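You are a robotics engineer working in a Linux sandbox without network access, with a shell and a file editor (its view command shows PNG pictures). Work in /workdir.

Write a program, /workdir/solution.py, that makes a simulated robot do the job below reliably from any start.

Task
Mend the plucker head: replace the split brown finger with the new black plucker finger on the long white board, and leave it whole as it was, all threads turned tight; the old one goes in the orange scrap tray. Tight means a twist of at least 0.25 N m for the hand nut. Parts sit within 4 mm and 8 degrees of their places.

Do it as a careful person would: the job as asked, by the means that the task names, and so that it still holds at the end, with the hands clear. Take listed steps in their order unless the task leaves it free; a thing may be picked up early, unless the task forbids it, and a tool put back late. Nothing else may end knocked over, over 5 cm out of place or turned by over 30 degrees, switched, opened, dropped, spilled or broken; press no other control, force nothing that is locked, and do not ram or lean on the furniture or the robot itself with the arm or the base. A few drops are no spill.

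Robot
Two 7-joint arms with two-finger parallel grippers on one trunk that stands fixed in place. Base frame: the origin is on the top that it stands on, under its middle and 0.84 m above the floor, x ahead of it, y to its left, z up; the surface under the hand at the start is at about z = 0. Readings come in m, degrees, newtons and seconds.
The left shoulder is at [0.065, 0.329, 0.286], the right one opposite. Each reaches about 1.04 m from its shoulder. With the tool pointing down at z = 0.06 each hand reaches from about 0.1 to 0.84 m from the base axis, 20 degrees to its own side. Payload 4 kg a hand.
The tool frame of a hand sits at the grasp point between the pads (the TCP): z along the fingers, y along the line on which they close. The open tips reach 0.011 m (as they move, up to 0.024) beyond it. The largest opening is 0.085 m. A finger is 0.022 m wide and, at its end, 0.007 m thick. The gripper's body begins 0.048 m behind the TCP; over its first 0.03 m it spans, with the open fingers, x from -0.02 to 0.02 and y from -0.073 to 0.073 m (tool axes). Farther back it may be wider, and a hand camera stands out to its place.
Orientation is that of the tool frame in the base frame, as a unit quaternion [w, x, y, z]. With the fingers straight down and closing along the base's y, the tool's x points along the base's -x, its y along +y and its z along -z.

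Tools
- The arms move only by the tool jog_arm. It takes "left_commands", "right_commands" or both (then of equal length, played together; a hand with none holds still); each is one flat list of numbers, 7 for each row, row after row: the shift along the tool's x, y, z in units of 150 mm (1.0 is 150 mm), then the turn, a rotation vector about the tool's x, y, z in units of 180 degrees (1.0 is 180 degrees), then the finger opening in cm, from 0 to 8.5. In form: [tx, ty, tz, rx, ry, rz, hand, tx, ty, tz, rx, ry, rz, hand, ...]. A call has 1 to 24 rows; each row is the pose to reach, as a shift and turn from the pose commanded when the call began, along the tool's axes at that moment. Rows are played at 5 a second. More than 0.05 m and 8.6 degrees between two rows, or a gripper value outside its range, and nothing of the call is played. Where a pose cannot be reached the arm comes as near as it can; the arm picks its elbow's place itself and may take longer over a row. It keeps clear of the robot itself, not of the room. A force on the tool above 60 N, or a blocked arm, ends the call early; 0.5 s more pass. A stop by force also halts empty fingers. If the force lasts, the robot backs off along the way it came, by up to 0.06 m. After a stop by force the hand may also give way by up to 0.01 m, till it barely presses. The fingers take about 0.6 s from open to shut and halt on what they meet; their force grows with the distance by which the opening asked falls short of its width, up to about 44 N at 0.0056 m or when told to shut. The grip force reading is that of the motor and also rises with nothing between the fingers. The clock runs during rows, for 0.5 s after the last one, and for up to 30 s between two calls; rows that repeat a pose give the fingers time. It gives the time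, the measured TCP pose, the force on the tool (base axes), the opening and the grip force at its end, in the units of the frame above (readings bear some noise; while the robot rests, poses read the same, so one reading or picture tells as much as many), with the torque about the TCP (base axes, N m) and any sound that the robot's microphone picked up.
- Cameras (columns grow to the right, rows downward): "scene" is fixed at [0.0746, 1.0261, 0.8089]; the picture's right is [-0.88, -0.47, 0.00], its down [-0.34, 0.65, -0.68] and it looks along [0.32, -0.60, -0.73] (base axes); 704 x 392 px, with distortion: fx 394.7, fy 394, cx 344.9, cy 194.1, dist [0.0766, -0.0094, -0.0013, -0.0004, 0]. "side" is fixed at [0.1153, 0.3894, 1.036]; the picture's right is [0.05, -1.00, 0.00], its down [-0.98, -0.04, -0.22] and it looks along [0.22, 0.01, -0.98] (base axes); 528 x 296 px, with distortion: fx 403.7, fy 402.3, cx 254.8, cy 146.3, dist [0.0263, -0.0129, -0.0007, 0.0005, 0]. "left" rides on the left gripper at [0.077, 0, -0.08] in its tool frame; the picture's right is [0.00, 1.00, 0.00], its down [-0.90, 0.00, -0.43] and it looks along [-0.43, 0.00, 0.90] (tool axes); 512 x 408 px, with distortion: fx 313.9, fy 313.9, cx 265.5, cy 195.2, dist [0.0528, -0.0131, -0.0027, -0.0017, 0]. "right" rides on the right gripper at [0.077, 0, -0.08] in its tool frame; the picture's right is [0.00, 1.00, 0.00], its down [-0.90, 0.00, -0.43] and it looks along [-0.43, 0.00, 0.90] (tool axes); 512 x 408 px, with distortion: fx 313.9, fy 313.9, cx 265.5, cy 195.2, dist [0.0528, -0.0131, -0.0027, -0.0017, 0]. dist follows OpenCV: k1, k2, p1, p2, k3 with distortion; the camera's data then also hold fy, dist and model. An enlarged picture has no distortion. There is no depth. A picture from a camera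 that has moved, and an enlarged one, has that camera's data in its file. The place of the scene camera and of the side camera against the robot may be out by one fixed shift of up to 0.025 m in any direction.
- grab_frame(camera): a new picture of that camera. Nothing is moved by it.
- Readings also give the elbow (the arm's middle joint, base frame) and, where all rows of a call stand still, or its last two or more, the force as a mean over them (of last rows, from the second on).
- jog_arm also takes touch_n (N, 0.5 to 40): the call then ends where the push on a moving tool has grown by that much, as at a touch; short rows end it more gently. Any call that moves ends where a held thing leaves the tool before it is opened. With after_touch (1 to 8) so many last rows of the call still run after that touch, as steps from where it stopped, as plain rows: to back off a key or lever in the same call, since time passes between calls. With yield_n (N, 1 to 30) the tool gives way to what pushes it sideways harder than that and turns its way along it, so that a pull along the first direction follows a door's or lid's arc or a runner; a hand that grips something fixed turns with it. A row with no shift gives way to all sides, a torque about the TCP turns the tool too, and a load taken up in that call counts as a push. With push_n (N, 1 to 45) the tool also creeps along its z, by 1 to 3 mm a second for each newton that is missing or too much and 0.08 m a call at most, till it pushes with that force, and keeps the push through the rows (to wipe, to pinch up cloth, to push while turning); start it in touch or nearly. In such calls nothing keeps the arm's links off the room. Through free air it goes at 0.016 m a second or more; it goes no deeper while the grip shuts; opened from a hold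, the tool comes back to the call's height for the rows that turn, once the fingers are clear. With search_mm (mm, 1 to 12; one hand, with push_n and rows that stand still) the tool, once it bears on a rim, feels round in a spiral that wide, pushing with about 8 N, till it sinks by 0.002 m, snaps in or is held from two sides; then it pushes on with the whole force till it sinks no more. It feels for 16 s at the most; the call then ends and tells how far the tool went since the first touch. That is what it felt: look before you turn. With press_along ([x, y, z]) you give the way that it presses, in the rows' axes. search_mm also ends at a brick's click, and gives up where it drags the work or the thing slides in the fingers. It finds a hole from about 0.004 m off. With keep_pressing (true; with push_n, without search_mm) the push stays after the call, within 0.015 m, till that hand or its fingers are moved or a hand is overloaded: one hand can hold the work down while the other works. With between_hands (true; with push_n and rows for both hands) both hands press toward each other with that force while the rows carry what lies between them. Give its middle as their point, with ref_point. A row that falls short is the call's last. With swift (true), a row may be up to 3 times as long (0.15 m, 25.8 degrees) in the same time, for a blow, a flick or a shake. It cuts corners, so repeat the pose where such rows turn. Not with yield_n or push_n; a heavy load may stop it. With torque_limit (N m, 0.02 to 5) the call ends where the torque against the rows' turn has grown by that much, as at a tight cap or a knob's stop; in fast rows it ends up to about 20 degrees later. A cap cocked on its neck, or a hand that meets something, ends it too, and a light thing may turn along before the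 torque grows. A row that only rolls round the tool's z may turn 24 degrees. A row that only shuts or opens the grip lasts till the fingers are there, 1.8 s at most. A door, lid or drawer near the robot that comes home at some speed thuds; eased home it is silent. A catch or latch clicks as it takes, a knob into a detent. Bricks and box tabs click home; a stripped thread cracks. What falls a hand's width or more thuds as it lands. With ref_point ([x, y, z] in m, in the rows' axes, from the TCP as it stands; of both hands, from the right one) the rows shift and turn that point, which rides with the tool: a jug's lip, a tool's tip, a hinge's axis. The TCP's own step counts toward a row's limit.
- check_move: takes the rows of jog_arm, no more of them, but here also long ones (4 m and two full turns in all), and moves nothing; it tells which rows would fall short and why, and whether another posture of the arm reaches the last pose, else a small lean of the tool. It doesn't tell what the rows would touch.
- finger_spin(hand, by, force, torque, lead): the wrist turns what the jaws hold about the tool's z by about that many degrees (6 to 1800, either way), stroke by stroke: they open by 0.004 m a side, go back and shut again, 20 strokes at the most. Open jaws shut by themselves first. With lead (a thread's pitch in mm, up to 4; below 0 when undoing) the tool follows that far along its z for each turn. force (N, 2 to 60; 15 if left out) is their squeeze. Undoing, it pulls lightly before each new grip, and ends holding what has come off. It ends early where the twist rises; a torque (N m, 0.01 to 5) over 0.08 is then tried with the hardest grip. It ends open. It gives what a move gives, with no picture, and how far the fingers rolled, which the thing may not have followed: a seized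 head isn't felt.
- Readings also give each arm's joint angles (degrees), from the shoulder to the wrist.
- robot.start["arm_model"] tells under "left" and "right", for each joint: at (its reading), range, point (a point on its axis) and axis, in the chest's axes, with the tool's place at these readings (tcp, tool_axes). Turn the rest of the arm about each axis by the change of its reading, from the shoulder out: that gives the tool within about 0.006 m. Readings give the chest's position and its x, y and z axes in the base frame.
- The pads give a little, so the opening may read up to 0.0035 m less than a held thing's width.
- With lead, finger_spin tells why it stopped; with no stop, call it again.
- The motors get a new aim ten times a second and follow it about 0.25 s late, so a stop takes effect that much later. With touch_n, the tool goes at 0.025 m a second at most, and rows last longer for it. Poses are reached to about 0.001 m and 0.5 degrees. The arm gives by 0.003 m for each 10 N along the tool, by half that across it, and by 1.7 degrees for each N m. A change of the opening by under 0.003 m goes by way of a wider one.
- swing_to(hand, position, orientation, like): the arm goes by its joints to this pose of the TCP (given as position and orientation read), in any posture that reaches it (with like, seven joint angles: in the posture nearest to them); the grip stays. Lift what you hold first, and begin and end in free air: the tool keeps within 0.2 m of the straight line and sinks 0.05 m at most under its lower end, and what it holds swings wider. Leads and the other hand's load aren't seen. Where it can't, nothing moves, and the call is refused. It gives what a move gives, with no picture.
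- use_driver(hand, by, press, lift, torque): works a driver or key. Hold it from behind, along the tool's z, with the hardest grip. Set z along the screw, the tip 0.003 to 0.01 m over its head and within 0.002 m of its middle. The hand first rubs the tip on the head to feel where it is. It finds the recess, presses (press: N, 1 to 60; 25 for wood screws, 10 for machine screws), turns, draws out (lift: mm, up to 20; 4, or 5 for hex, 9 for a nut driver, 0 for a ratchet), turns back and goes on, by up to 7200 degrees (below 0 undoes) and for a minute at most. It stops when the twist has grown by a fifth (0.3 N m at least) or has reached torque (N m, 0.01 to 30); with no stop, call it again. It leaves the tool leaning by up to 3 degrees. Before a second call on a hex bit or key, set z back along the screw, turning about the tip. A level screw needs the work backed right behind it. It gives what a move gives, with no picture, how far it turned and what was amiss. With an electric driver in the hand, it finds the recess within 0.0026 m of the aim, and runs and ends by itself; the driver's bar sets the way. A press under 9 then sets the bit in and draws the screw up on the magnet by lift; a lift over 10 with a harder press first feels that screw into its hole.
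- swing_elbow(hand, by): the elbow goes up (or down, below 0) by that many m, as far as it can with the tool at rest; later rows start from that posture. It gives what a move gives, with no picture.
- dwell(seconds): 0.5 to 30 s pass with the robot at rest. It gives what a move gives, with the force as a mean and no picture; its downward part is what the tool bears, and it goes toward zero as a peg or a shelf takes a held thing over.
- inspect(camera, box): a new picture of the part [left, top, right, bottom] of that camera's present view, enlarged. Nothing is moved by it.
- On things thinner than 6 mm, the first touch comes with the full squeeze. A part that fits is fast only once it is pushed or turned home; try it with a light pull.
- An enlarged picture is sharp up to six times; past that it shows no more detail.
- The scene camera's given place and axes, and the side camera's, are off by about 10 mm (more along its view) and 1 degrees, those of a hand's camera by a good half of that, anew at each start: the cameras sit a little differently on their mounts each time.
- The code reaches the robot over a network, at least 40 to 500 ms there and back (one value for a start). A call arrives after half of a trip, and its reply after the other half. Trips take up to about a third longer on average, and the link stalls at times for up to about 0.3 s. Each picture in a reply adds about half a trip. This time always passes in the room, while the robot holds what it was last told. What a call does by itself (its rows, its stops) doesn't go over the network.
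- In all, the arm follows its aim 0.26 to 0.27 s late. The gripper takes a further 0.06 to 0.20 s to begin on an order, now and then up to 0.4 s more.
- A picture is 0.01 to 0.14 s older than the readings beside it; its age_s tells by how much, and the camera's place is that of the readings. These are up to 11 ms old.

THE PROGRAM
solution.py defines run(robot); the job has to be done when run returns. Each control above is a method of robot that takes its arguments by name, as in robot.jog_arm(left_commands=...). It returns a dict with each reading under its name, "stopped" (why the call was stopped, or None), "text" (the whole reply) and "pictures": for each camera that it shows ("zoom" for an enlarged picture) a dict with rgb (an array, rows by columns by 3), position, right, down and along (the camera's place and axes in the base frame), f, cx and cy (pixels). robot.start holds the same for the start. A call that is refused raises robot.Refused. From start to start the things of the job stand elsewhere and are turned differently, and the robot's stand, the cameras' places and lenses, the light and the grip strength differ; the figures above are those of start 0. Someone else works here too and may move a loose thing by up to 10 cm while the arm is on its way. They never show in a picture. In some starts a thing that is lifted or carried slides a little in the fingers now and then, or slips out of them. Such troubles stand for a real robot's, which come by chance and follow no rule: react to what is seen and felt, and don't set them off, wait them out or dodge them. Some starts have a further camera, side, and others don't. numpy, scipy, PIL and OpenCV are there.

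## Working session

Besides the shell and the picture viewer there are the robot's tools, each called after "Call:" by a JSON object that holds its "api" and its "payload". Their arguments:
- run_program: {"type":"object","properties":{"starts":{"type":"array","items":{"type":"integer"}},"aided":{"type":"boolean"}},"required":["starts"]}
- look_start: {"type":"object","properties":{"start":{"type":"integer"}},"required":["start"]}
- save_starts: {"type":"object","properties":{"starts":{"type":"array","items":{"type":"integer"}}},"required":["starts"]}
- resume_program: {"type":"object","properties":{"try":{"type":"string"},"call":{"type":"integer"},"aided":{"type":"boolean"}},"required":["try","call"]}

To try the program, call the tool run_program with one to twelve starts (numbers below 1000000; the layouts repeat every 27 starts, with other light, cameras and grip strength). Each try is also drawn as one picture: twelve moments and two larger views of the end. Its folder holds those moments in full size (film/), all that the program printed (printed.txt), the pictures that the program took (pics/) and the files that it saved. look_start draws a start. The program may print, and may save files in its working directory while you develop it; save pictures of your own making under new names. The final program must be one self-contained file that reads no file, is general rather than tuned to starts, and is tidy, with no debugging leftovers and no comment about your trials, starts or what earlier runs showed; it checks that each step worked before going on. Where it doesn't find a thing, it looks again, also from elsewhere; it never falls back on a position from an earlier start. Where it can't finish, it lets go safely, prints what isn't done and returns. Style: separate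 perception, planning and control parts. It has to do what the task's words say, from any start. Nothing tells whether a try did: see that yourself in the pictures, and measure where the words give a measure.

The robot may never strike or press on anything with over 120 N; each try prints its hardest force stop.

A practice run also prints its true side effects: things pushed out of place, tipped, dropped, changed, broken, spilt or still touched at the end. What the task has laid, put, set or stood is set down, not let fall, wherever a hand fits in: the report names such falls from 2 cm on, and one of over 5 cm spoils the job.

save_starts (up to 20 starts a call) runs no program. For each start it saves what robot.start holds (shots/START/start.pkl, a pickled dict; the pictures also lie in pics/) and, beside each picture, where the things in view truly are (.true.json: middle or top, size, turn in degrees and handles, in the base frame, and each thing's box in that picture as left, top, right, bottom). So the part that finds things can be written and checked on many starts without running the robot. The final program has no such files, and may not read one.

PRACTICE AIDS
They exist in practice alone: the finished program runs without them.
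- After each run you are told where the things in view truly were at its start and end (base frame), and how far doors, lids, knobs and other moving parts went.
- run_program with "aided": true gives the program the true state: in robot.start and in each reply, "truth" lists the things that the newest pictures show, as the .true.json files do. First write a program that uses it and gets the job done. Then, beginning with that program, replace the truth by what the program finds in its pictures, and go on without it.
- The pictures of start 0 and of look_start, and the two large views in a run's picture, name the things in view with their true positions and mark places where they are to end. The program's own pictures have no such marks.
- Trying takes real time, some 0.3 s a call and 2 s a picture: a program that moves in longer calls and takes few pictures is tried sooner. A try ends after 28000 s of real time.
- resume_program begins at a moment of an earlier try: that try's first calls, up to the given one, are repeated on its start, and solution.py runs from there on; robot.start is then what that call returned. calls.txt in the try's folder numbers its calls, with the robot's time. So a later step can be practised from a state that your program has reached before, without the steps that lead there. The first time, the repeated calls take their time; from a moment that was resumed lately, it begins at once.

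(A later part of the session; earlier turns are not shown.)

```bash
cd /workdir; ls; wc -l src/*.py; cat src/a_base.py
```

```text
dev.py
ex.py
kin.py
lib0.py
lib1.py
mont.py
old
ov.py
pics
runs
shots
solution.py
src
start0
summ.py
tile.py
tmp
  273 src/a_base.py
  336 src/b_view.py
  240 src/c_plan.py
  153 src/d_arm.py
  354 src/e_job.py
 1356 total
"""Mend the plucker head: swap its split brown finger for the new black one.

The left arm does the work and sees with its hand camera. The program looks over the bench,
picks the next step from what it sees, does it and looks again, so that a part that slipped
or was moved is simply found anew. Sections: geometry, perception, planning, control, job.
Lengths are in metres and angles in degrees unless a name says otherwise.
"""
from dataclasses import dataclass, field
from itertools import islice, product

import cv2
import numpy as np
from scipy.ndimage import map_coordinates
from scipy.optimize import least_squares
from scipy.spatial.transform import Rotation


class Setback(Exception):
    """A step went wrong in a way that looking again may put right."""


# ======================================================================================
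# Geometry: poses, the shapes of the parts and of the hand, and what is known of the bench
# ======================================================================================

UP = np.array([0.0, 0.0, 1.0])
FINGERS_DOWN = np.diag([1.0, -1.0, -1.0])


def rotation(vector):
    """Matrix of a rotation vector."""
    return cv2.Rodrigues(np.radians(np.asarray(vector, float)))[0]


def rotation_vector(matrix):
    return Rotation.from_matrix(matrix).as_rotvec(degrees=True)


def attitude(tilt, towards):
    """Rotation that tips the z axis towards a bearing and keeps the y axis level."""
    return rotation(towards * UP) @ rotation([0, tilt, 0])


def heading(angle):
    """Level unit vector at this bearing."""
    return np.array([np.cos(np.radians(angle)), np.sin(np.radians(angle)), 0.0])


def bearing(vector):
    return np.degrees(np.arctan2(vector[1], vector[0]))


def wrap(angle, period=360.0):
    return (angle + period / 2) % period - period / 2


def level_distance(a, b):
    return np.hypot(a[0] - b[0], a[1] - b[1])


@dataclass
class Pose:
    """A place and a rotation. A part's own z is its axis, pointing to its top."""
    p: np.ndarray = field(default_factory=lambda: np.zeros(3))
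    R: np.ndarray = field(default_factory=lambda: np.eye(3))

    def __matmul__(self, other):
        return Pose(self.apply(other.p), self.R @ other.R)

    def apply(self, points):
        return np.asarray(points) @ self.R.T + self.p

    def inverse(self):
        return Pose(-self.R.T @ self.p, self.R.T)

    def nudged(self, change):
        """Shifted by change[:3] and turned about its own place by change[3:]."""
        return Pose(self.p + change[:3], rotation(change[3:]) @ self.R)

    def spun(self, angle):
        """Turned about its own axis."""
        return Pose(self.p, self.R @ rotation(angle * UP))

    @property
    def axis(self):
        return self.R[:, 2]

    @property
    def tilt(self):
        return np.degrees(np.arccos(np.clip(self.R[2, 2], -1, 1)))

    @property
    def spin(self):
        return bearing(self.R[:, 0])


def tool_rotation(yaw, lean):
    """The tool pointing down with its camera towards yaw, its tips leaning that same way."""
    return attitude(-lean, yaw) @ FINGERS_DOWN


def stance_of(tool, near):
    """A tool pose as six numbers that blend well: place, lean as a level rotation vector, yaw.

    The yaw is counted through full turns, as the wrist does, and taken nearest to `near`.
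    """
    lean = (180 - tool.tilt) * heading(bearing(tool.axis) - 90)
    yaw = bearing(rotation(-lean) @ tool.R[:, 0])
    return np.r_[tool.p, lean[:2], near + wrap(yaw - near)]


def pose_of(stance):
    return Pose(stance[:3], rotation([*stance[3:5], 0]) @ rotation(stance[5] * UP) @ FINGERS_DOWN)


def raised(stance, height):
    return stance + [0, 0, height, 0, 0, 0]


def blend(start, goal, step, turn=7.0):
    """Stances on the straight way to the goal, no more than a step and a turn apart."""
    change = goal - start
    count = int(np.ceil(max(np.linalg.norm(change[:3]) / step, np.linalg.norm(change[3:]) / turn, 1)))
    return np.linspace(start, goal, count + 1)[1:]


def circle(radius, z, centre=(0, 0), count=24):
    angle = np.linspace(0, 2 * np.pi, count, endpoint=False)
    return np.c_[centre[0] + radius * np.cos(angle), centre[1] + radius * np.sin(angle), np.full(count, z)]


@dataclass(eq=False)
class Shape:
    """Something turned: convex sections (z0, r0, z1, r1) along its axis, perhaps with holes."""
    name: str
    colour: str
    sections: list
    holes: list = ()
    copies: list = ((0, 0),)

    def __post_init__(self):
        self.pieces = [np.vstack([circle(r, z, centre, 64 if r > 0.05 else 24) for z, r in ((z0, r0), (z1, r1))])
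                       for centre in self.copies for z0, r0, z1, r1 in self.sections]
        self.points = np.vstack([*self.pieces, *self.holes])
        self.radius = np.linalg.norm(self.points[:, :2], axis=1).max()

    def lowest(self, pose):
        return pose.apply(self.points)[:, 2].min()

    def resting(self, place, turn):
        """The pose with this rotation that just touches the level surface at the place."""
        return Pose(place - UP * self.lowest(Pose(R=turn)), turn)


@dataclass(eq=False)
class Part(Shape):
    """A shape that the hand moves."""
    width: float = 0.0      # between the pads
    pinch: float = 0.0      # where on its axis the pads aim
    backs: tuple = ()       # how far the TCP may stay behind that point, best first
    slant: int = 0          # the most that the tool may slant against its axis
    seat: float = 0.0       # height of its middle above the hub's underside when fitted
    entry: float = 0.0      # how far it slides down into that seat
    attitudes: list = ()    # ways that it may come to rest

    def grips(self, slant=180):
        """Poses of the part in the tool frame, the most natural first."""
        most = min(slant, self.slant)
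        for angle, back in product(sorted(range(-most, most + 1, 5), key=abs), self.backs):
            turn = tool_rotation(0, angle)
            yield Pose(self.pinch * UP - back * turn[:, 2], turn).inverse()


SOCKETS = [0.068 * heading(45 * k)[:2] for k in range(8)]
THREAD_PITCH, THREAD_LENGTH = 0.0015, 0.009
TRAY_SIZE, TRAY_FLOOR, TRAY_RIM = np.array([0.164, 0.124]), 0.004, 0.034
BOARD_THICKNESS = 0.014

FINGER = dict(sections=[(-0.035, 0.0085, -0.021, 0.0085), (-0.021, 0.013, -0.015, 0.013),
                        (-0.015, 0.0095, 0.035, 0.006)],
              width=0.017, pinch=0.006, backs=(0.014, 0.018, 0.022), slant=135, seat=0.050, entry=0.014,
              attitudes=[np.eye(3)] + [attitude(98, way) for way in range(0, 360, 30)]
              + [attitude(50, way) for way in range(0, 360, 60)])
NEW = Part("new finger", "black", **FINGER)
OLD = Part("split finger", "brown", **FINGER)
NUT = Part("hand nut", "red", [(-0.011, 0.0203, 0.011, 0.0203)],
           width=0.041, backs=(0.013, 0.017, 0.021), slant=135, seat=0.086, entry=0.018,
           attitudes=[np.eye(3)] + [attitude(90, way) for way in range(0, 180, 30)]
           + [attitude(40, way) for way in range(0, 360, 60)])
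PLATE = Part("finger plate", "blue", [(-0.020, 0.092, -0.016, 0.092), (-0.016, 0.017, 0.020, 0.017)],
             holes=[circle(0.0105, -0.018, socket) for socket in SOCKETS],
             width=0.034, pinch=0.002, backs=(0.015,), slant=30, seat=0.055, entry=0.058,
             attitudes=[attitude(0, spin) for spin in (0, 15, 30)])

# The hub's origin is the middle of its underside; its x axis points to the socket to be mended.
HUB = Shape("hub", "steel", [(0.0, 0.095, 0.029, 0.095), (0.029, 0.007, 0.093, 0.007)])
BARE_FINGER = [(0.029, 0.013, 0.035, 0.013), (0.035, 0.0095, 0.085, 0.006)]
COVERED_FINGER = [(0.039, 0.0095, 0.085, 0.006)]


def fingers_in(sockets, covered):
    """What shows of the fingers in these sockets, with or without the plate over them."""
    return Shape("fingers", "finger", COVERED_FINGER if covered else BARE_FINGER, copies=[SOCKETS[k] for k in sockets])


def tip_reach(width):
    """How far the jaws reach beyond the TCP at this opening."""
    return np.interp(width, [0.016, 0.03, 0.04, 0.06, 0.085], [0.024, 0.0233, 0.0223, 0.0187, 0.011])


def jaw_pieces(width):
    """Convex pieces of both jaws in the tool frame, each as the corners of two rectangles."""
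    half, tip = width / 2, tip_reach(width)
    lofts = [((tip, 0.011, half, half + 0.0075), (tip - 0.038, 0.011, half, half + 0.0075)),
             ((tip - 0.010, 0.009, half, half + 0.013), (tip - 0.046, 0.014, half + 0.002, half + 0.022)),
             ((tip - 0.040, 0.014, half + 0.002, half + 0.024), (-0.062, 0.020, 0.004, min(0.073, half + 0.056)))]
    return [np.array([(sx * x, side * y, z) for z, x, *ys in loft for y in ys for sx in (-1, 1)])
            for loft in lofts for side in (-1, 1)]


def hand_points(width):
    """Points on the outside of the hand in the tool frame: jaws, palm, body, camera and wrist."""
    points = []
    for near, far in (piece.reshape(2, 2, 2, 3) for piece in jaw_pieces(width)):
        corners = np.linspace(near, far, 5)
        points.append(np.linspace(corners[:, :, 0], corners[:, :, 1], 3).reshape(-1, 3))
    points.append(list(product((-0.02, 0, 0.02), np.linspace(-0.03, 0.03, 7), [-0.048])))
    points.append(list(product((0.05, 0.078, 0.106), (-0.022, 0, 0.022), (-0.07, -0.11))))
    points += [circle(0.042, -0.08), circle(0.048, -0.13), circle(0.06, -0.17, (0.03, 0)), circle(0.05, -0.25)]
    return np.vstack(points)


@dataclass
class Bench:
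    """What is known of the things on the bench. A part that is missing from `parts` is not known."""
    hub: Pose = None
    tray: Pose = None
    parts: dict = field(default_factory=dict)
    room: np.ndarray = None     # rows of x, y and the distance from there to anything but bare board
    tight: bool = True

    @property
    def level(self):
        """Height of the board."""
        return self.hub.p[2] if self.hub else BOARD_THICKNESS

    def seat(self, part):
        """The pose of a part when it is fitted."""
        centre = SOCKETS[0] if part in (OLD, NEW) else (0, 0)
        return self.hub @ Pose(np.array([*centre, part.seat]))

    def fitted(self, part, above=0.003):
        """Whether the part sits in its seat, or straight over it by no more than `above`."""
        pose, seat = self.parts.get(part), self.seat(part)
        return (pose is not None and pose.tilt < 8 and level_distance(pose.p, seat.p) < 0.004
                and pose.p[2] - seat.p[2] < above)

    def lies_on(self, part, base):
        """Whether the part is on the hub or the plate, whichever is given."""
        pose, under = self.parts.get(part), self.hub if base is HUB else self.parts.get(base)
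        return (pose is not None and under is not None and level_distance(pose.p, under.p) < base.radius
                and pose.p[2] > base.lowest(under))

    def in_tray(self, part):
        pose = self.parts.get(part)
        return pose is not None and (np.abs(self.tray.inverse().apply(pose.p)) < [*TRAY_SIZE / 2, 0.045]).all()

    def things(self, but=()):
        """Shapes and poses of the known things, with the seven sound fingers as one."""
        known = [(part, pose) for part, pose in self.parts.items() if part not in but]
        if self.hub and HUB not in but:
            known += [(HUB, self.hub), (fingers_in(range(1, 8), self.fitted(PLATE)), self.hub)]
        return known
```

```bash
cd /workdir; cat src/b_view.py
```

```text
# ======================================================================================
# Perception: colour classes, outlines, and fitting the parts' shapes to them
# ======================================================================================

GOOD_MATCH = 0.62


def grown(mask, pixels):
    kernel = cv2.getStructuringElement(cv2.MORPH_ELLIPSE, (2 * pixels + 1,) * 2)
    return cv2.dilate(mask.astype(np.uint8), kernel).astype(bool)


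def balanced(rgb):
    """The picture, smoothed and scaled so that its white surfaces come out as 1, 1, 1."""
    image = cv2.GaussianBlur(rgb.astype(np.float32), (0, 0), 0.8)
    high, low = image.max(2), image.min(2)
    pale = (low > 0.7 * high) & (high > 0.5 * np.percentile(high, 90))
    unclipped = pale & (high < 245)
    cast = np.median(image[unclipped], 0) if unclipped.sum() > 500 else np.ones(3)
    white = np.percentile(high[pale], 70) if pale.sum() > 500 else 200.0
    return image * (cast.mean() / cast / white).astype(np.float32)


def colour_classes(image):
    """Masks of the colours in the job."""
    hue, _, value = cv2.split(cv2.cvtColor(image, cv2.COLOR_RGB2HSV))
    strength = (value - image.min(2)) / (value + 0.05)
    around = cv2.morphologyEx(value, cv2.MORPH_CLOSE, np.ones((61, 61), np.uint8))
    warm = np.abs(hue - 30) < 18
    classes = {"blue": (np.abs(hue - 218) < 22) & (strength > 0.27),
               "red": (np.abs(wrap(hue)) < 12) & (strength > 0.24),
               "orange": warm & ((strength > 0.5) | (strength > 0.3) & (value > 0.65))}
    dark = ((value < 0.17) | (value < 0.33) & (value < 0.6 * around)) & ~(classes["blue"] | classes["red"])
    classes["brown"] = warm & (strength > 0.14) & (value < 0.65) & ~classes["orange"]
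    classes["black"] = dark & ~(warm & (strength > 0.22))
    classes["finger"] = dark | classes["brown"] & (strength > 0.22)
    contrast = np.linalg.norm(np.gradient(cv2.GaussianBlur(value, (0, 0), 1.2)), axis=0) / value.clip(0.05)
    classes["bare"] = (value > 0.45) & (strength < 0.15) & (contrast < 0.03)
    return classes


class Camera:
    """The hand camera: its lens, and its mount in the tool frame."""

    def __init__(self, picture, tool):
        self.K = np.array([[picture["f"], 0, picture["cx"]],
                           [0, picture.get("fy", picture["f"]), picture["cy"]], [0, 0, 1]])
        self.size = picture["rgb"].shape[:2]
        self.maps = cv2.initUndistortRectifyMap(self.K, np.array(picture.get("dist", np.zeros(5))), None,
                                                self.K, self.size[::-1], cv2.CV_32FC1)
        self.valid = ~grown(cv2.remap(np.ones(self.size, np.uint8), *self.maps, cv2.INTER_NEAREST) == 0, 2)
        axes = np.c_[picture["right"], picture["down"], picture["along"]]
        self.mount = tool.inverse() @ Pose(np.array(picture["position"]), Rotation.from_matrix(axes).as_matrix())


class View:
    """One picture of the hand camera, free of distortion, with the hand's state at that time."""

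    def __init__(self, camera, rgb, tool, width):
        self.camera, self.tool, self.eye = camera, tool, tool @ camera.mount
        self.image = balanced(cv2.remap(np.ascontiguousarray(rgb), *camera.maps, cv2.INTER_LINEAR,
                                        borderMode=cv2.BORDER_REPLICATE))
        self.classes = colour_classes(self.image)
        self.open = camera.valid & ~grown(self.paint([tool.apply(piece) for piece in jaw_pieces(width)]), 3)

    def project(self, points):
        local = (points - self.eye.p) @ self.eye.R
        return local[..., :2] / np.maximum(local[..., 2:], 0.01) * np.diag(self.camera.K)[:2] + self.camera.K[:2, 2]

    def on_plane(self, pixel, height):
        """Where the pixel's ray meets the level plane at this height."""
        ray = self.eye.R @ np.linalg.solve(self.camera.K, [*pixel, 1.0])
        return self.eye.p + ray * (height - self.eye.p[2]) / min(ray[2], -1e-3)

    def scale(self, place):
        """Pixels to the metre at this place."""
        return self.camera.K[0, 0] / np.linalg.norm(place - self.eye.p)

    def outline(self, points):
        pixels = self.project(points)
        return pixels[cv2.convexHull(pixels.astype(np.float32), returnPoints=False)[:, 0]]

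    def paint(self, pieces, holes=()):
        """Mask of the pixels that these convex pieces cover."""
        mask = np.zeros(self.camera.size, np.uint8)
        for group, value in ((pieces, 1), (holes, 0)):
            for piece in group:
                cv2.fillConvexPoly(mask, np.round(self.outline(piece) * 8).astype(np.int32), value, cv2.LINE_8, 3)
        return mask

    def silhouette(self, shape, pose):
        return self.paint(map(pose.apply, shape.pieces), map(pose.apply, shape.holes))

    def gaps(self, shape, pose, pixels):
        """Signed distance in pixels from the shape's silhouette, negative inside it."""
        def gap(points):
            corners = self.outline(pose.apply(points))
            side = np.roll(corners, -1, 0) - corners
            normal = side[:, ::-1] * [1, -1] / (np.linalg.norm(side, axis=1, keepdims=True) + 1e-9)
            return (pixels @ normal.T - (normal * corners).sum(1)).max(1)
        solid = np.min([gap(piece) for piece in shape.pieces], 0)
        return np.max([solid] + [-gap(hole) for hole in shape.holes], 0)


class Sight:
    """What a view shows of one colour, leaving out the jaws and the small things that are known."""

    def __init__(self, view, colour, things=()):
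        self.view, self.open = view, view.open.copy()
        for shape, pose in things:
            if shape not in (HUB, PLATE):
                self.open &= ~grown(view.silhouette(shape, pose), 3)
        self.mask = cv2.medianBlur(view.classes[colour].astype(np.uint8), 3)
        self.edges = self._edges()

    def _edges(self):
        """Border pixels of the colour, each moved to where the picture changes most."""
        border = np.array(np.nonzero((self.mask > cv2.erode(self.mask, np.ones((3, 3), np.uint8))) & self.open))
        slope = np.array(np.gradient(cv2.GaussianBlur(self.mask.astype(np.float32), (0, 0), 1.5)))
        slope = slope[:, border[0], border[1]]
        normal = -slope / (np.linalg.norm(slope, axis=0) + 1e-9)
        steps = np.arange(-2.5, 3.6, 0.5)
        line = border[:, :, None] + normal[:, :, None] * steps
        profile = np.stack([map_coordinates(self.view.image[..., c], line, order=1, mode="nearest")
                            for c in range(3)], -1)
        change = np.linalg.norm(profile[:, 2:] - profile[:, :-2], axis=-1) ** 4 + 1e-12
        return (border + normal * (change @ steps[1:-1] / change.sum(1)))[::-1].T

    def edges_near(self, shape, pose, gate, most=160):
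        pixels = self.edges[np.abs(self.view.gaps(shape, pose, self.edges)) < gate]
        return pixels[np.linspace(0, len(pixels) - 1, min(most, len(pixels))).astype(int)]

    def blobs(self):
        """Middle and area of each patch of the colour."""
        solid = cv2.morphologyEx(self.mask & self.open, cv2.MORPH_OPEN, np.ones((5, 5), np.uint8))
        _, _, stats, middles = cv2.connectedComponentsWithStats(solid)
        return list(zip(middles[1:], stats[1:, cv2.CC_STAT_AREA]))

    def tally(self, shape, pose):
        """Counts of pixels inside the silhouette and on a rim round it: all, and those of the colour."""
        inside = self.view.silhouette(shape, pose)
        x, y, width, height = cv2.boundingRect(inside)
        window = np.s_[max(y - 6, 0):y + height + 6, max(x - 6, 0):x + width + 6]
        inside, visible, colour = inside[window] > 0, self.open[window], self.mask[window] > 0
        rim = grown(inside, 5) & ~grown(inside, 1)
        return np.array([np.count_nonzero(area & visible & kind) for area in (inside, rim) for kind in (True, colour)])


def match(shape, pose, sights):
    """How well the shape explains the pictures: 1 if it is all of its colour and its rim is not."""
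    inside, hits, rim, spills = sum(sight.tally(shape, pose) for sight in sights)
    return hits / (inside + 20) - spills / (rim + 1)


def misfit(seen, gate):
    """Residuals of (view, shape, pose, pixels) that grow only slowly for stray edges."""
    gaps = np.concatenate([view.gaps(shape, pose, pixels) for view, shape, pose, pixels in seen]) / (gate / 4)
    return 0.75 * np.sign(gaps) * np.sqrt(np.log1p(gaps ** 2))


def fit_pose(shape, guess, sights, spread, axes=np.eye(3)):
    """The pose near the guess whose silhouettes lie on the colour's edges in all the pictures.

    spread says how far the guess may be off in each shift and turn along the axes.
    """
    def pose(x):
        return guess.nudged(((x * spread).reshape(2, 3) @ axes.T).ravel())

    x = np.zeros(6)
    widest = max(spread[:3]) * max(sight.view.scale(guess.p) for sight in sights)
    for gate in np.geomspace(max(1.3 * widest, 8), 3, 3):
        edges = [(sight.view, sight.edges_near(shape, pose(x), gate)) for sight in sights]
        x = least_squares(lambda x: np.r_[x, misfit([(view, shape, pose(x), pixels) for view, pixels in edges], gate)],
                          x, max_nfev=12, ftol=1e-3).x
    return pose(x)


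def calibrate(camera, views, plate, nut):
    """Fit the camera's mount to views of the whole head from several sides; returns the plate's pose."""
    shapes = [Shape("plate", PLATE.colour, PLATE.sections), NUT]
    sights = [(k, Sight(view, shape.colour)) for view in views for k, shape in enumerate(shapes)]
    spread, mount = np.r_[[0.006] * 3, [0.6] * 3, [0.02, 0.02, 0.02, 0, 0, 0] * 2], camera.mount

    def poses(x):
        change = (x * spread).reshape(3, 6)
        camera.mount = mount.nudged(change[0])
        for view in views:
            view.eye = view.tool @ camera.mount
        return plate.nudged(change[1]), nut.nudged(change[2])

    def residuals(x):
        now = poses(x)
        return np.r_[x, misfit([(view, shapes[k], now[k], pixels) for view, k, pixels in edges], gate)]

    x = np.zeros(len(spread))
    for gate in (30, 12, 5, 3):
        edges = [(sight.view, k, sight.edges_near(shapes[k], poses(x)[k], gate)) for k, sight in sights]
        x = least_squares(residuals, x, max_nfev=12, ftol=1e-3).x
    return poses(x)[0]


def straightened(part, pose):
    """The pose without the little tilt that a fit leaves, or the spin that a round part does not show."""
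    if part is PLATE:
        return Pose(pose.p, attitude(0, pose.spin)) if pose.tilt < 3 else pose
    tilt = 0 if pose.tilt < 8 else 180 if pose.tilt > 172 else pose.tilt
    return Pose(pose.p, attitude(tilt, bearing(pose.axis) if 0 < tilt < 180 else 0))


def supports(part, place, bench):
    """Heights at which the underside of a part at this place can be."""
    heights = [bench.level - BOARD_THICKNESS, bench.level]
    bases = [pose for shape, pose in bench.things(but=[part]) if shape in (HUB, PLATE)]
    if not bench.hub or any(level_distance(place, pose.p) < HUB.radius + 0.025 for pose in bases):
        heights += list(bench.level + np.arange(0.015, 0.1, 0.015))
    return heights


def guesses_from_blob(part, sights, sight, middle, bench):
    """The likeliest few resting poses of a part that shows as a patch with this middle."""
    best = []
    for turn in part.attitudes:
        rise = -part.lowest(Pose(R=turn))
        poses = [Pose(sight.view.on_plane(middle, height + rise), turn) for height in supports(
            part, sight.view.on_plane(middle, bench.level + 0.04), bench)]
        best.append(max(((match(part, pose, sights), pose) for pose in poses), key=lambda pair: pair[0]))
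    return [pose for score, pose in sorted(best, key=lambda pair: -pair[0])[:3] if score > 0.25]


def find_part(part, views, bench, expected=None):
    """Poses where the views show the part, best first. The expected pose is tried first."""
    sights = [Sight(view, part.colour, bench.things(but=[part])) for view in views]
    spread = [0.3 * part.radius + 0.005] * 3 + [5 if part is PLATE else 20] * 3

    def fitted(guess):
        pose = straightened(part, fit_pose(part, guess, sights, spread))
        heights = supports(part, pose.p, bench)
        rests = heights[0] - 0.008 < part.lowest(pose) < heights[-1] + 0.012
        return match(part, pose, sights) * rests, pose

    found = [fitted(expected)] if expected else []
    if found and found[0][0] > 0.8:
        return [found[0][1]]
    for sight in sights:
        for middle, area in sight.blobs():
            place = sight.view.on_plane(middle, bench.level + 0.03)
            size = area / (np.pi * (part.radius * sight.view.scale(place)) ** 2)
            known = any(score > 0.8 and level_distance(place, pose.p) < 0.02 for score, pose in found)
            if 0.3 < size < 5 and on_bench(place) and not known:
                found += [fitted(guess) for guess in guesses_from_blob(part, sights, sight, middle, bench)]
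    poses = []
    for score, pose in sorted(found, key=lambda pair: -pair[0]):
        if score > GOOD_MATCH and all(level_distance(pose.p, other.p) > 0.03 for other in poses):
            poses.append(pose)
    return poses


def on_bench(place):
    """Whether a place is on the part of the counter that the left hand can work on."""
    return 0.12 < place[0] < 0.62 and -0.06 < place[1] < 0.96


def nut_way_up(pose, views, expected):
    """The nut's pose with its axis through its top. A brass ring marks the underside."""
    brass = []
    for view, end in product(views, (-1, 1)):
        line = view.eye.p - pose.p
        if end * pose.axis @ line > 0.5 * np.linalg.norm(line):
            face = view.paint([pose.apply(circle(0.0085, end * 0.011))], [pose.apply(circle(0.005, end * 0.011))])
            seen = view.open & (face > 0)
            if seen.sum() > 20:
                brass.append(end * (0.5 - view.classes["red"][seen].mean()))
    flipped = np.mean(brass) > 0 if brass else expected is not None and expected.axis @ pose.axis < 0
    return straightened(NUT, Pose(pose.p, pose.R @ FINGERS_DOWN)) if flipped else pose


def find_hub(views, bench, guess, covered):
    """The hub's pose from its ring of fingers, spun like the guess as nearly as the ring allows."""
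    loose = [(part, pose) for part, pose in bench.parts.items() if not bench.fitted(part) or part is NUT]
    sights = [Sight(view, "finger", loose) for view in views]
    ring, sound = fingers_in(range(8), covered), fingers_in(range(1, 8), covered)
    spread = [0.005, 0.005, 0.001, 0, 0, 4]
    hub = fit_pose(ring, guess, sights, spread)
    if match(sound, hub, sights) < GOOD_MATCH:
        places = sorted((sights[0].view.on_plane(middle, guess.p[2] + 0.05) for middle, _ in sights[0].blobs()),
                        key=lambda place: abs(level_distance(place, guess.p) - 0.068))[:4]
        hubs = [Pose(place - 0.068 * heading(way) - 0.05 * UP, attitude(0, guess.spin + wrap(way - guess.spin, 45)))
                for place in places for way in range(0, 360, 6)]
        hub = fit_pose(ring, max([hub] + hubs, key=lambda pose: match(ring, pose, sights)), sights, spread)
    return hub if match(ring, hub, sights) > 0.5 else None


def read_sockets(views, hub, covered):
    """For each socket, how much of a finger shows there and how much of that is brown."""
    shares = []
    for colour in ("finger", "brown"):
        sights = [Sight(view, colour) for view in views]
        tallies = [sum(sight.tally(fingers_in([k], covered), hub) for sight in sights) for k in range(8)]
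        shares.append(np.array([hits / max(inside, 1) for inside, hits, _, _ in tallies]))
    return shares


def find_tray(views, bench):
    """The pose of the tray's underside, with x along its length, if a view shows all of it."""
    trays = []
    for view in views:
        mask = cv2.morphologyEx(view.classes["orange"].astype(np.uint8), cv2.MORPH_OPEN, np.ones((3, 3), np.uint8))
        for contour in cv2.findContours(grown(mask & view.open, 1).astype(np.uint8), cv2.RETR_EXTERNAL,
                                        cv2.CHAIN_APPROX_SIMPLE)[0]:
            rim = np.array([view.on_plane(pixel, bench.level + TRAY_RIM)[:2] for pixel in cv2.convexHull(contour)[:, 0]])
            middle, size, angle = cv2.minAreaRect(rim.astype(np.float32))
            error = np.abs(np.sort(size)[::-1] - TRAY_SIZE).max()
            if error < 0.02 and on_bench(middle):
                trays.append((error, Pose(np.r_[middle, bench.level], attitude(0, angle + 90 * (size[0] < size[1])))))
    return min(trays, key=lambda pair: pair[0])[1] if trays else None


def measure_room(views, level, cell=0.005):
    """Rows of x, y and the distance from there to the nearest place that no view shows as bare."""
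    grid = np.stack([*np.mgrid[0.1:0.6:cell, -0.1:1.0:cell]], -1)
    bare = np.zeros(grid.shape[:2], np.uint8)
    for view in views:
        pixels = view.project(np.dstack([grid, np.full(bare.shape, level)])).astype(np.float32)
        mask = ~grown(~(view.classes["bare"] & view.open), 5)
        bare |= cv2.remap(mask.astype(np.uint8), pixels[..., 0], pixels[..., 1], cv2.INTER_NEAREST)
    return np.dstack([grid, cell * cv2.distanceTransform(bare, cv2.DIST_L2, 5)])[::2, ::2].reshape(-1, 3)


def check_grip(part, grip, view, bench):
    """The part's pose in the tool frame as the view shows it, or None if it does not show it well."""
    sights = [Sight(view, part.colour, bench.things(but=[part]))]
    spread = [0.005, 0.0004, 0.003, 1.5, 3, 2] if part is PLATE else [0.005, 0.0004, 0.002, 2, 8, 0]
    pose = fit_pose(part, view.tool @ grip, sights, spread, view.tool.R)
    return view.tool.inverse() @ pose if match(part, pose, sights) > GOOD_MATCH else None
```

```bash
cd /workdir; cat src/c_plan.py
```

```text
# ======================================================================================
# Planning: what to do next, where to hold a part, and ways that the arm can go
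# ======================================================================================

JAW_GAP = 0.014             # how much wider than a part the jaws open
WIDE_OPEN = 0.085
HOME_JOINTS = np.array([0.0, -12, 0, 130, 0, 40, 0])
ASIDE, IN_PLACE = "aside", "in its place"


def next_step(bench):
    """The part to move next and where it goes, or None when the job is done."""
    if not (bench.in_tray(OLD) and bench.fitted(NEW)):
        if bench.fitted(NUT, above=0.03):
            return NUT, ASIDE
        if bench.lies_on(PLATE, HUB):
            return PLATE, ASIDE
        return (NEW if bench.in_tray(OLD) else OLD), IN_PLACE
    if not bench.fitted(PLATE):
        return (NUT, ASIDE) if bench.lies_on(NUT, HUB) or bench.lies_on(NUT, PLATE) else (PLATE, IN_PLACE)
    return None if bench.fitted(NUT) and bench.tight else (NUT, IN_PLACE)


def wrist_limit(y):
    """How far ahead the wrist may come: shelves overhang the back of the counter, deeper on the left."""
    return np.interp(y, [0.40, 0.46], [0.377, 0.345])


def rise_needed(points, obstacles, beside, above):
    """How far the points must go up to pass upright cylinders (x, y, radius, top) with these margins."""
    near = np.linalg.norm(points[:, None, :2] - obstacles[:, :2], axis=-1) < obstacles[:, 2] + beside
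    return max((np.where(near, obstacles[:, 3], -1) + above - points[:, 2:]).max(), 0)


@dataclass
class Posture:
    stance: np.ndarray
    joints: np.ndarray


class ArmModel:
    """The left arm's kinematics, to foresee how its joints will follow the tool."""

    def __init__(self, start):
        model = start["arm_model"]["left"]
        chest = Pose(np.array(start["chest position"]), np.array(start["chest axes"]).T)
        self.rest, self.range = np.array(model["at"]), np.array(model["range"])
        self.points, self.axes = chest.apply(model["point"]), np.array(model["axis"]) @ chest.R.T
        self.tool = chest @ Pose(np.array(model["tcp"]), Rotation.from_matrix(np.array(model["tool_axes"]).T).as_matrix())
        self.shoulder, self.hand_length = self.points[1], np.linalg.norm(self.tool.p - self.points[5])

    def forward(self, joints):
        """The tool's pose, and a point on and the direction of each joint's axis."""
        link, points, axes = Pose(), [], []
        for point, axis, angle in zip(self.points, self.axes, joints - self.rest):
            points.append(link.apply(point))
            axes.append(link.R @ axis)
            turn = rotation(axis * angle)
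            link = link @ Pose(point - turn @ point, turn)
        return link @ self.tool, np.array(points), np.array(axes)

    def wrist(self, tool):
        return tool.p - self.hand_length * tool.axis

    def outwards(self, place):
        return bearing(place - self.shoulder)

    def stance(self, tool):
        """The tool's stance with the wrist as little wound up as it can be."""
        return stance_of(tool, self.outwards(self.wrist(tool)))

    def reaches(self, tool):
        wrist = self.wrist(tool)
        return (tool.tilt > 123 and 0.253 < np.linalg.norm(wrist - self.shoulder) < 0.7
                and wrist[0] <= wrist_limit(wrist[1]))

    def follow(self, posture, waypoints):
        """The posture after going through the waypoints, or None if a joint or the shelf forbids it."""
        stance, joints = posture.stance, posture.joints
        for waypoint in waypoints:
            for stance in blend(stance, waypoint, 0.015, 5):
                goal, before = pose_of(stance), joints
                for _ in range(2):
                    tool, points, axes = self.forward(joints)
                    slopes = np.hstack([np.cross(axes, tool.p - points), axes])
                    error = np.r_[goal.p - tool.p, cv2.Rodrigues(goal.R @ tool.R.T)[0].ravel()]
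                    joints = joints + np.degrees(slopes @ np.linalg.solve(slopes.T @ slopes + 1e-4 * np.eye(6), error))
                wrist = self.wrist(goal)
                beyond = (np.abs(joints) > self.range[:, 1] - 2) & (np.abs(joints) > np.abs(before) + 0.5)
                if beyond.any() or np.abs(joints - before).max() > 20 or wrist[0] > wrist_limit(wrist[1]) + 0.006:
                    return None
        return Posture(stance, joints)


class Planner:
    """Chooses holds, places and ways from what is known of the bench."""

    def __init__(self, start, bench):
        self.arm, self.bench = ArmModel(start), bench
        self.missed = []    # tool poses at which a grasp has failed

    def obstacles(self, floor, but=()):
        """Upright cylinders (x, y, radius, top) round the floor, the arm's column and the known things."""
        rows = [[0, 0, 10, floor], [*self.arm.shoulder[:2], 0.06, 0.2]]
        for shape, pose in self.bench.things(but):
            for piece in map(pose.apply, shape.pieces):
                middle = piece.mean(0)[:2]
                rows.append([*middle, np.linalg.norm(piece[:, :2] - middle, axis=1).max(), piece[:, 2].max()])
        if self.bench.tray:
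            corners = np.array([(1, 1), (1, -1), (-1, -1), (-1, 1)]) * TRAY_SIZE / 2
            rim = np.linspace(corners, np.roll(corners, 1, 0), 12, endpoint=False).reshape(-1, 2)
            rows += [[x, y, 0.008, z] for x, y, z in self.bench.tray.apply(np.c_[rim, np.full(len(rim), TRAY_RIM)])]
        return np.array(rows)

    def clear(self, stances, body, but=()):
        """The stances, each raised till the body (points in the tool frame) is well clear of everything."""
        obstacles = self.obstacles(self.bench.level + 0.012, but)
        return [raised(stance, rise_needed(pose_of(stance).apply(body), obstacles, 0.018, 0.015)) for stance in stances]

    def route(self, posture, goal, body, but=()):
        """Waypoints through free air to the clear stance over the goal, and the posture there."""
        start, goal = self.clear([posture.stance, goal], body, but)
        line = blend(start, goal, 0.015, 6)
        heights = np.array(self.clear(line, body, but))[:, 2]
        ways = [[start, goal]] if np.allclose(heights, line[:, 2]) else []
        for height in max(start[2], *heights) + np.array([0, 0.04, 0.09]):
            ways.append([start, raised(start, height - start[2]), raised(goal, height - goal[2]), goal])
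        for way in ways:
            end = self.arm.follow(posture, way)
            if end:
                return way, end
        return None, None

    def viewpoints(self, mount, target, distance, turn, leans, aside=0.0):
        """Stances from which the camera sees the target, turned by so much from looking straight outwards."""
        for lean in leans:
            axes = tool_rotation(self.arm.outwards(target) + turn, lean)
            tool = Pose(target - axes @ mount.apply(distance * np.array([aside, -0.1, 1])), axes)
            wrist = self.arm.wrist(tool)
            tool.p[0] -= np.clip(wrist[0] + 0.004 - wrist_limit(wrist[1]), 0, 0.2 * distance)
            if self.arm.reaches(tool):
                yield self.arm.stance(tool)

    def holds(self, part, pose, grip, spins, twist=0):
        """Stances in which the hand can hold the part in this pose with this grip, the best first.

        twist is the yaw, counted from straight outwards, that is liked best.
        """
        tools = [pose.spun(spin) @ grip.inverse() for spin in spins]
        tools = [tool for tool in tools if abs(tool.R[2, 1]) < 0.3 and self.arm.reaches(tool)]
        if not tools:
            return []
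        floor = min(self.bench.level, max(part.lowest(pose), self.bench.level - BOARD_THICKNESS))
        obstacles, hand = self.obstacles(floor, but=[part]), hand_points(part.width + JAW_GAP)
        choices = []
        for tool in tools:
            stance, points = self.arm.stance(tool), tool.apply(hand)
            tightness = sum(rise_needed(points, obstacles, beside, 0.001) > 0 for beside in (0.002, 0.005, 0.009))
            wound = abs(stance[5] - self.arm.outwards(self.arm.wrist(tool)) - twist)
            if tightness < 3 and wound < 165:
                choices.append((tightness + wound / 90 + 6 * abs(tool.R[2, 1]), stance))
        return [stance for _, stance in sorted(choices, key=lambda pair: pair[0])]

    def reach_down(self, posture, stances, body, but=()):
        """The posture in the first of these stances that the arm can come down into."""
        for stance in islice(stances, 8):
            above = self.route(posture, stance, body, but)[1]
            end = above and self.arm.follow(above, [stance])
            if end:
                return end
        return None

    def placing(self, posture, part, grip, goals):
        """The posture that holds the gripped part in the first of the goals that can be reached."""
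        spins = range(0, 360, 45 if part is PLATE else 15)
        stances = (stance for goal in goals for stance in self.holds(part, goal, grip, spins)[:4])
        return self.reach_down(posture, stances, self.body(part.width, part, grip), but=[part])

    def grasping(self, posture, part, goals, slant):
        """A stance in which to grasp the part so that it can then be brought to one of the goals."""
        pose = self.bench.parts[part]
        for grip in part.grips(slant):
            stances = [stance for stance in self.holds(part, pose, grip, range(0, 360, 15))
                       if not any(np.abs((stance - other) / [0.008, 0.008, 0.008, 12, 12, 25]).max() < 1
                                  for other in self.missed)]
            if stances and any(self.holds(part, goal, grip, range(0, 360, 15)) for goal in goals):
                grasp = self.reach_down(posture, stances, self.body(part.width + JAW_GAP))
                if grasp and self.placing(grasp, part, pose_of(grasp.stance).inverse() @ pose, goals):
                    return grasp.stance
        return None

    @staticmethod
    def body(width, part=None, grip=None):
        """Points on the hand and on what it holds, in the tool frame."""
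        return np.vstack([hand_points(width)] + ([grip.apply(part.points)] if part else []))

    def spots(self, part):
        """Free places on the board to set a part down, the best first. The roomiest is kept for the plate."""
        places = np.c_[self.bench.room[:, :2], np.full(len(self.bench.room), self.bench.level)]
        known = self.obstacles(0, but=[part])[1:]
        apart = (np.linalg.norm(places[:, None, :2] - known[:, :2], axis=-1) - known[:, 2]).min(1)
        room = np.minimum(self.bench.room[:, 2], apart)
        usable = (np.hypot(*(places - self.arm.shoulder)[:, :2].T).clip(0.25, 0.55) == np.hypot(
            *(places - self.arm.shoulder)[:, :2].T)) & (places[:, 0] < wrist_limit(places[:, 1]) - 0.01)
        if part is PLATE:
            usable &= (apart > part.radius + 0.006) & (room > 0.7 * part.radius)
            merit = room
        else:
            if self.bench.lies_on(PLATE, HUB):
                kept = places[np.argmax(room * usable)]
                room = np.minimum(room, np.linalg.norm(places - kept, axis=1) - PLATE.radius)
            usable &= room > 0.035
            merit = room.clip(0, 0.065) - 0.1 * np.linalg.norm(places - self.bench.hub.p, axis=1)
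        chosen = []
        for place in places[usable][np.argsort(-merit[usable])]:
            if len(chosen) < 5 and all(level_distance(place, other) > 0.04 for other in chosen):
                chosen.append(place)
        return chosen

    def places(self, part):
        """Poses in which the part is where the job wants it. The split finger goes in as flat as it can."""
        if part is not OLD:
            return [self.bench.seat(part)]
        floor = self.bench.tray.p + TRAY_FLOOR * UP
        return [OLD.resting(floor, attitude(tilt, self.bench.tray.spin + way))
                for tilt in (98, 55, 40, 0) for way in (0, 180, 45, 135, 225, 315, 90, 270)]

    def upright_rests(self, part):
        return [part.resting(spot, np.eye(3)) for spot in self.spots(part)]

    def lying_rests(self, part):
        """Poses on its side from which the part can be taken up again and stood upright."""
        if part is PLATE:
            return []
        grips = list(part.grips(55))[-2 * len(part.backs):]
        poses = [part.resting(spot, attitude(part.attitudes[1][2, 2] and Pose(R=part.attitudes[1]).tilt or 90, way))
                 for spot in self.spots(part)[:3] for way in range(0, 360, 30)]
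        return [pose for pose in poses if any(self.holds(part, pose, grip, (0, 180)) for grip in grips)]
```

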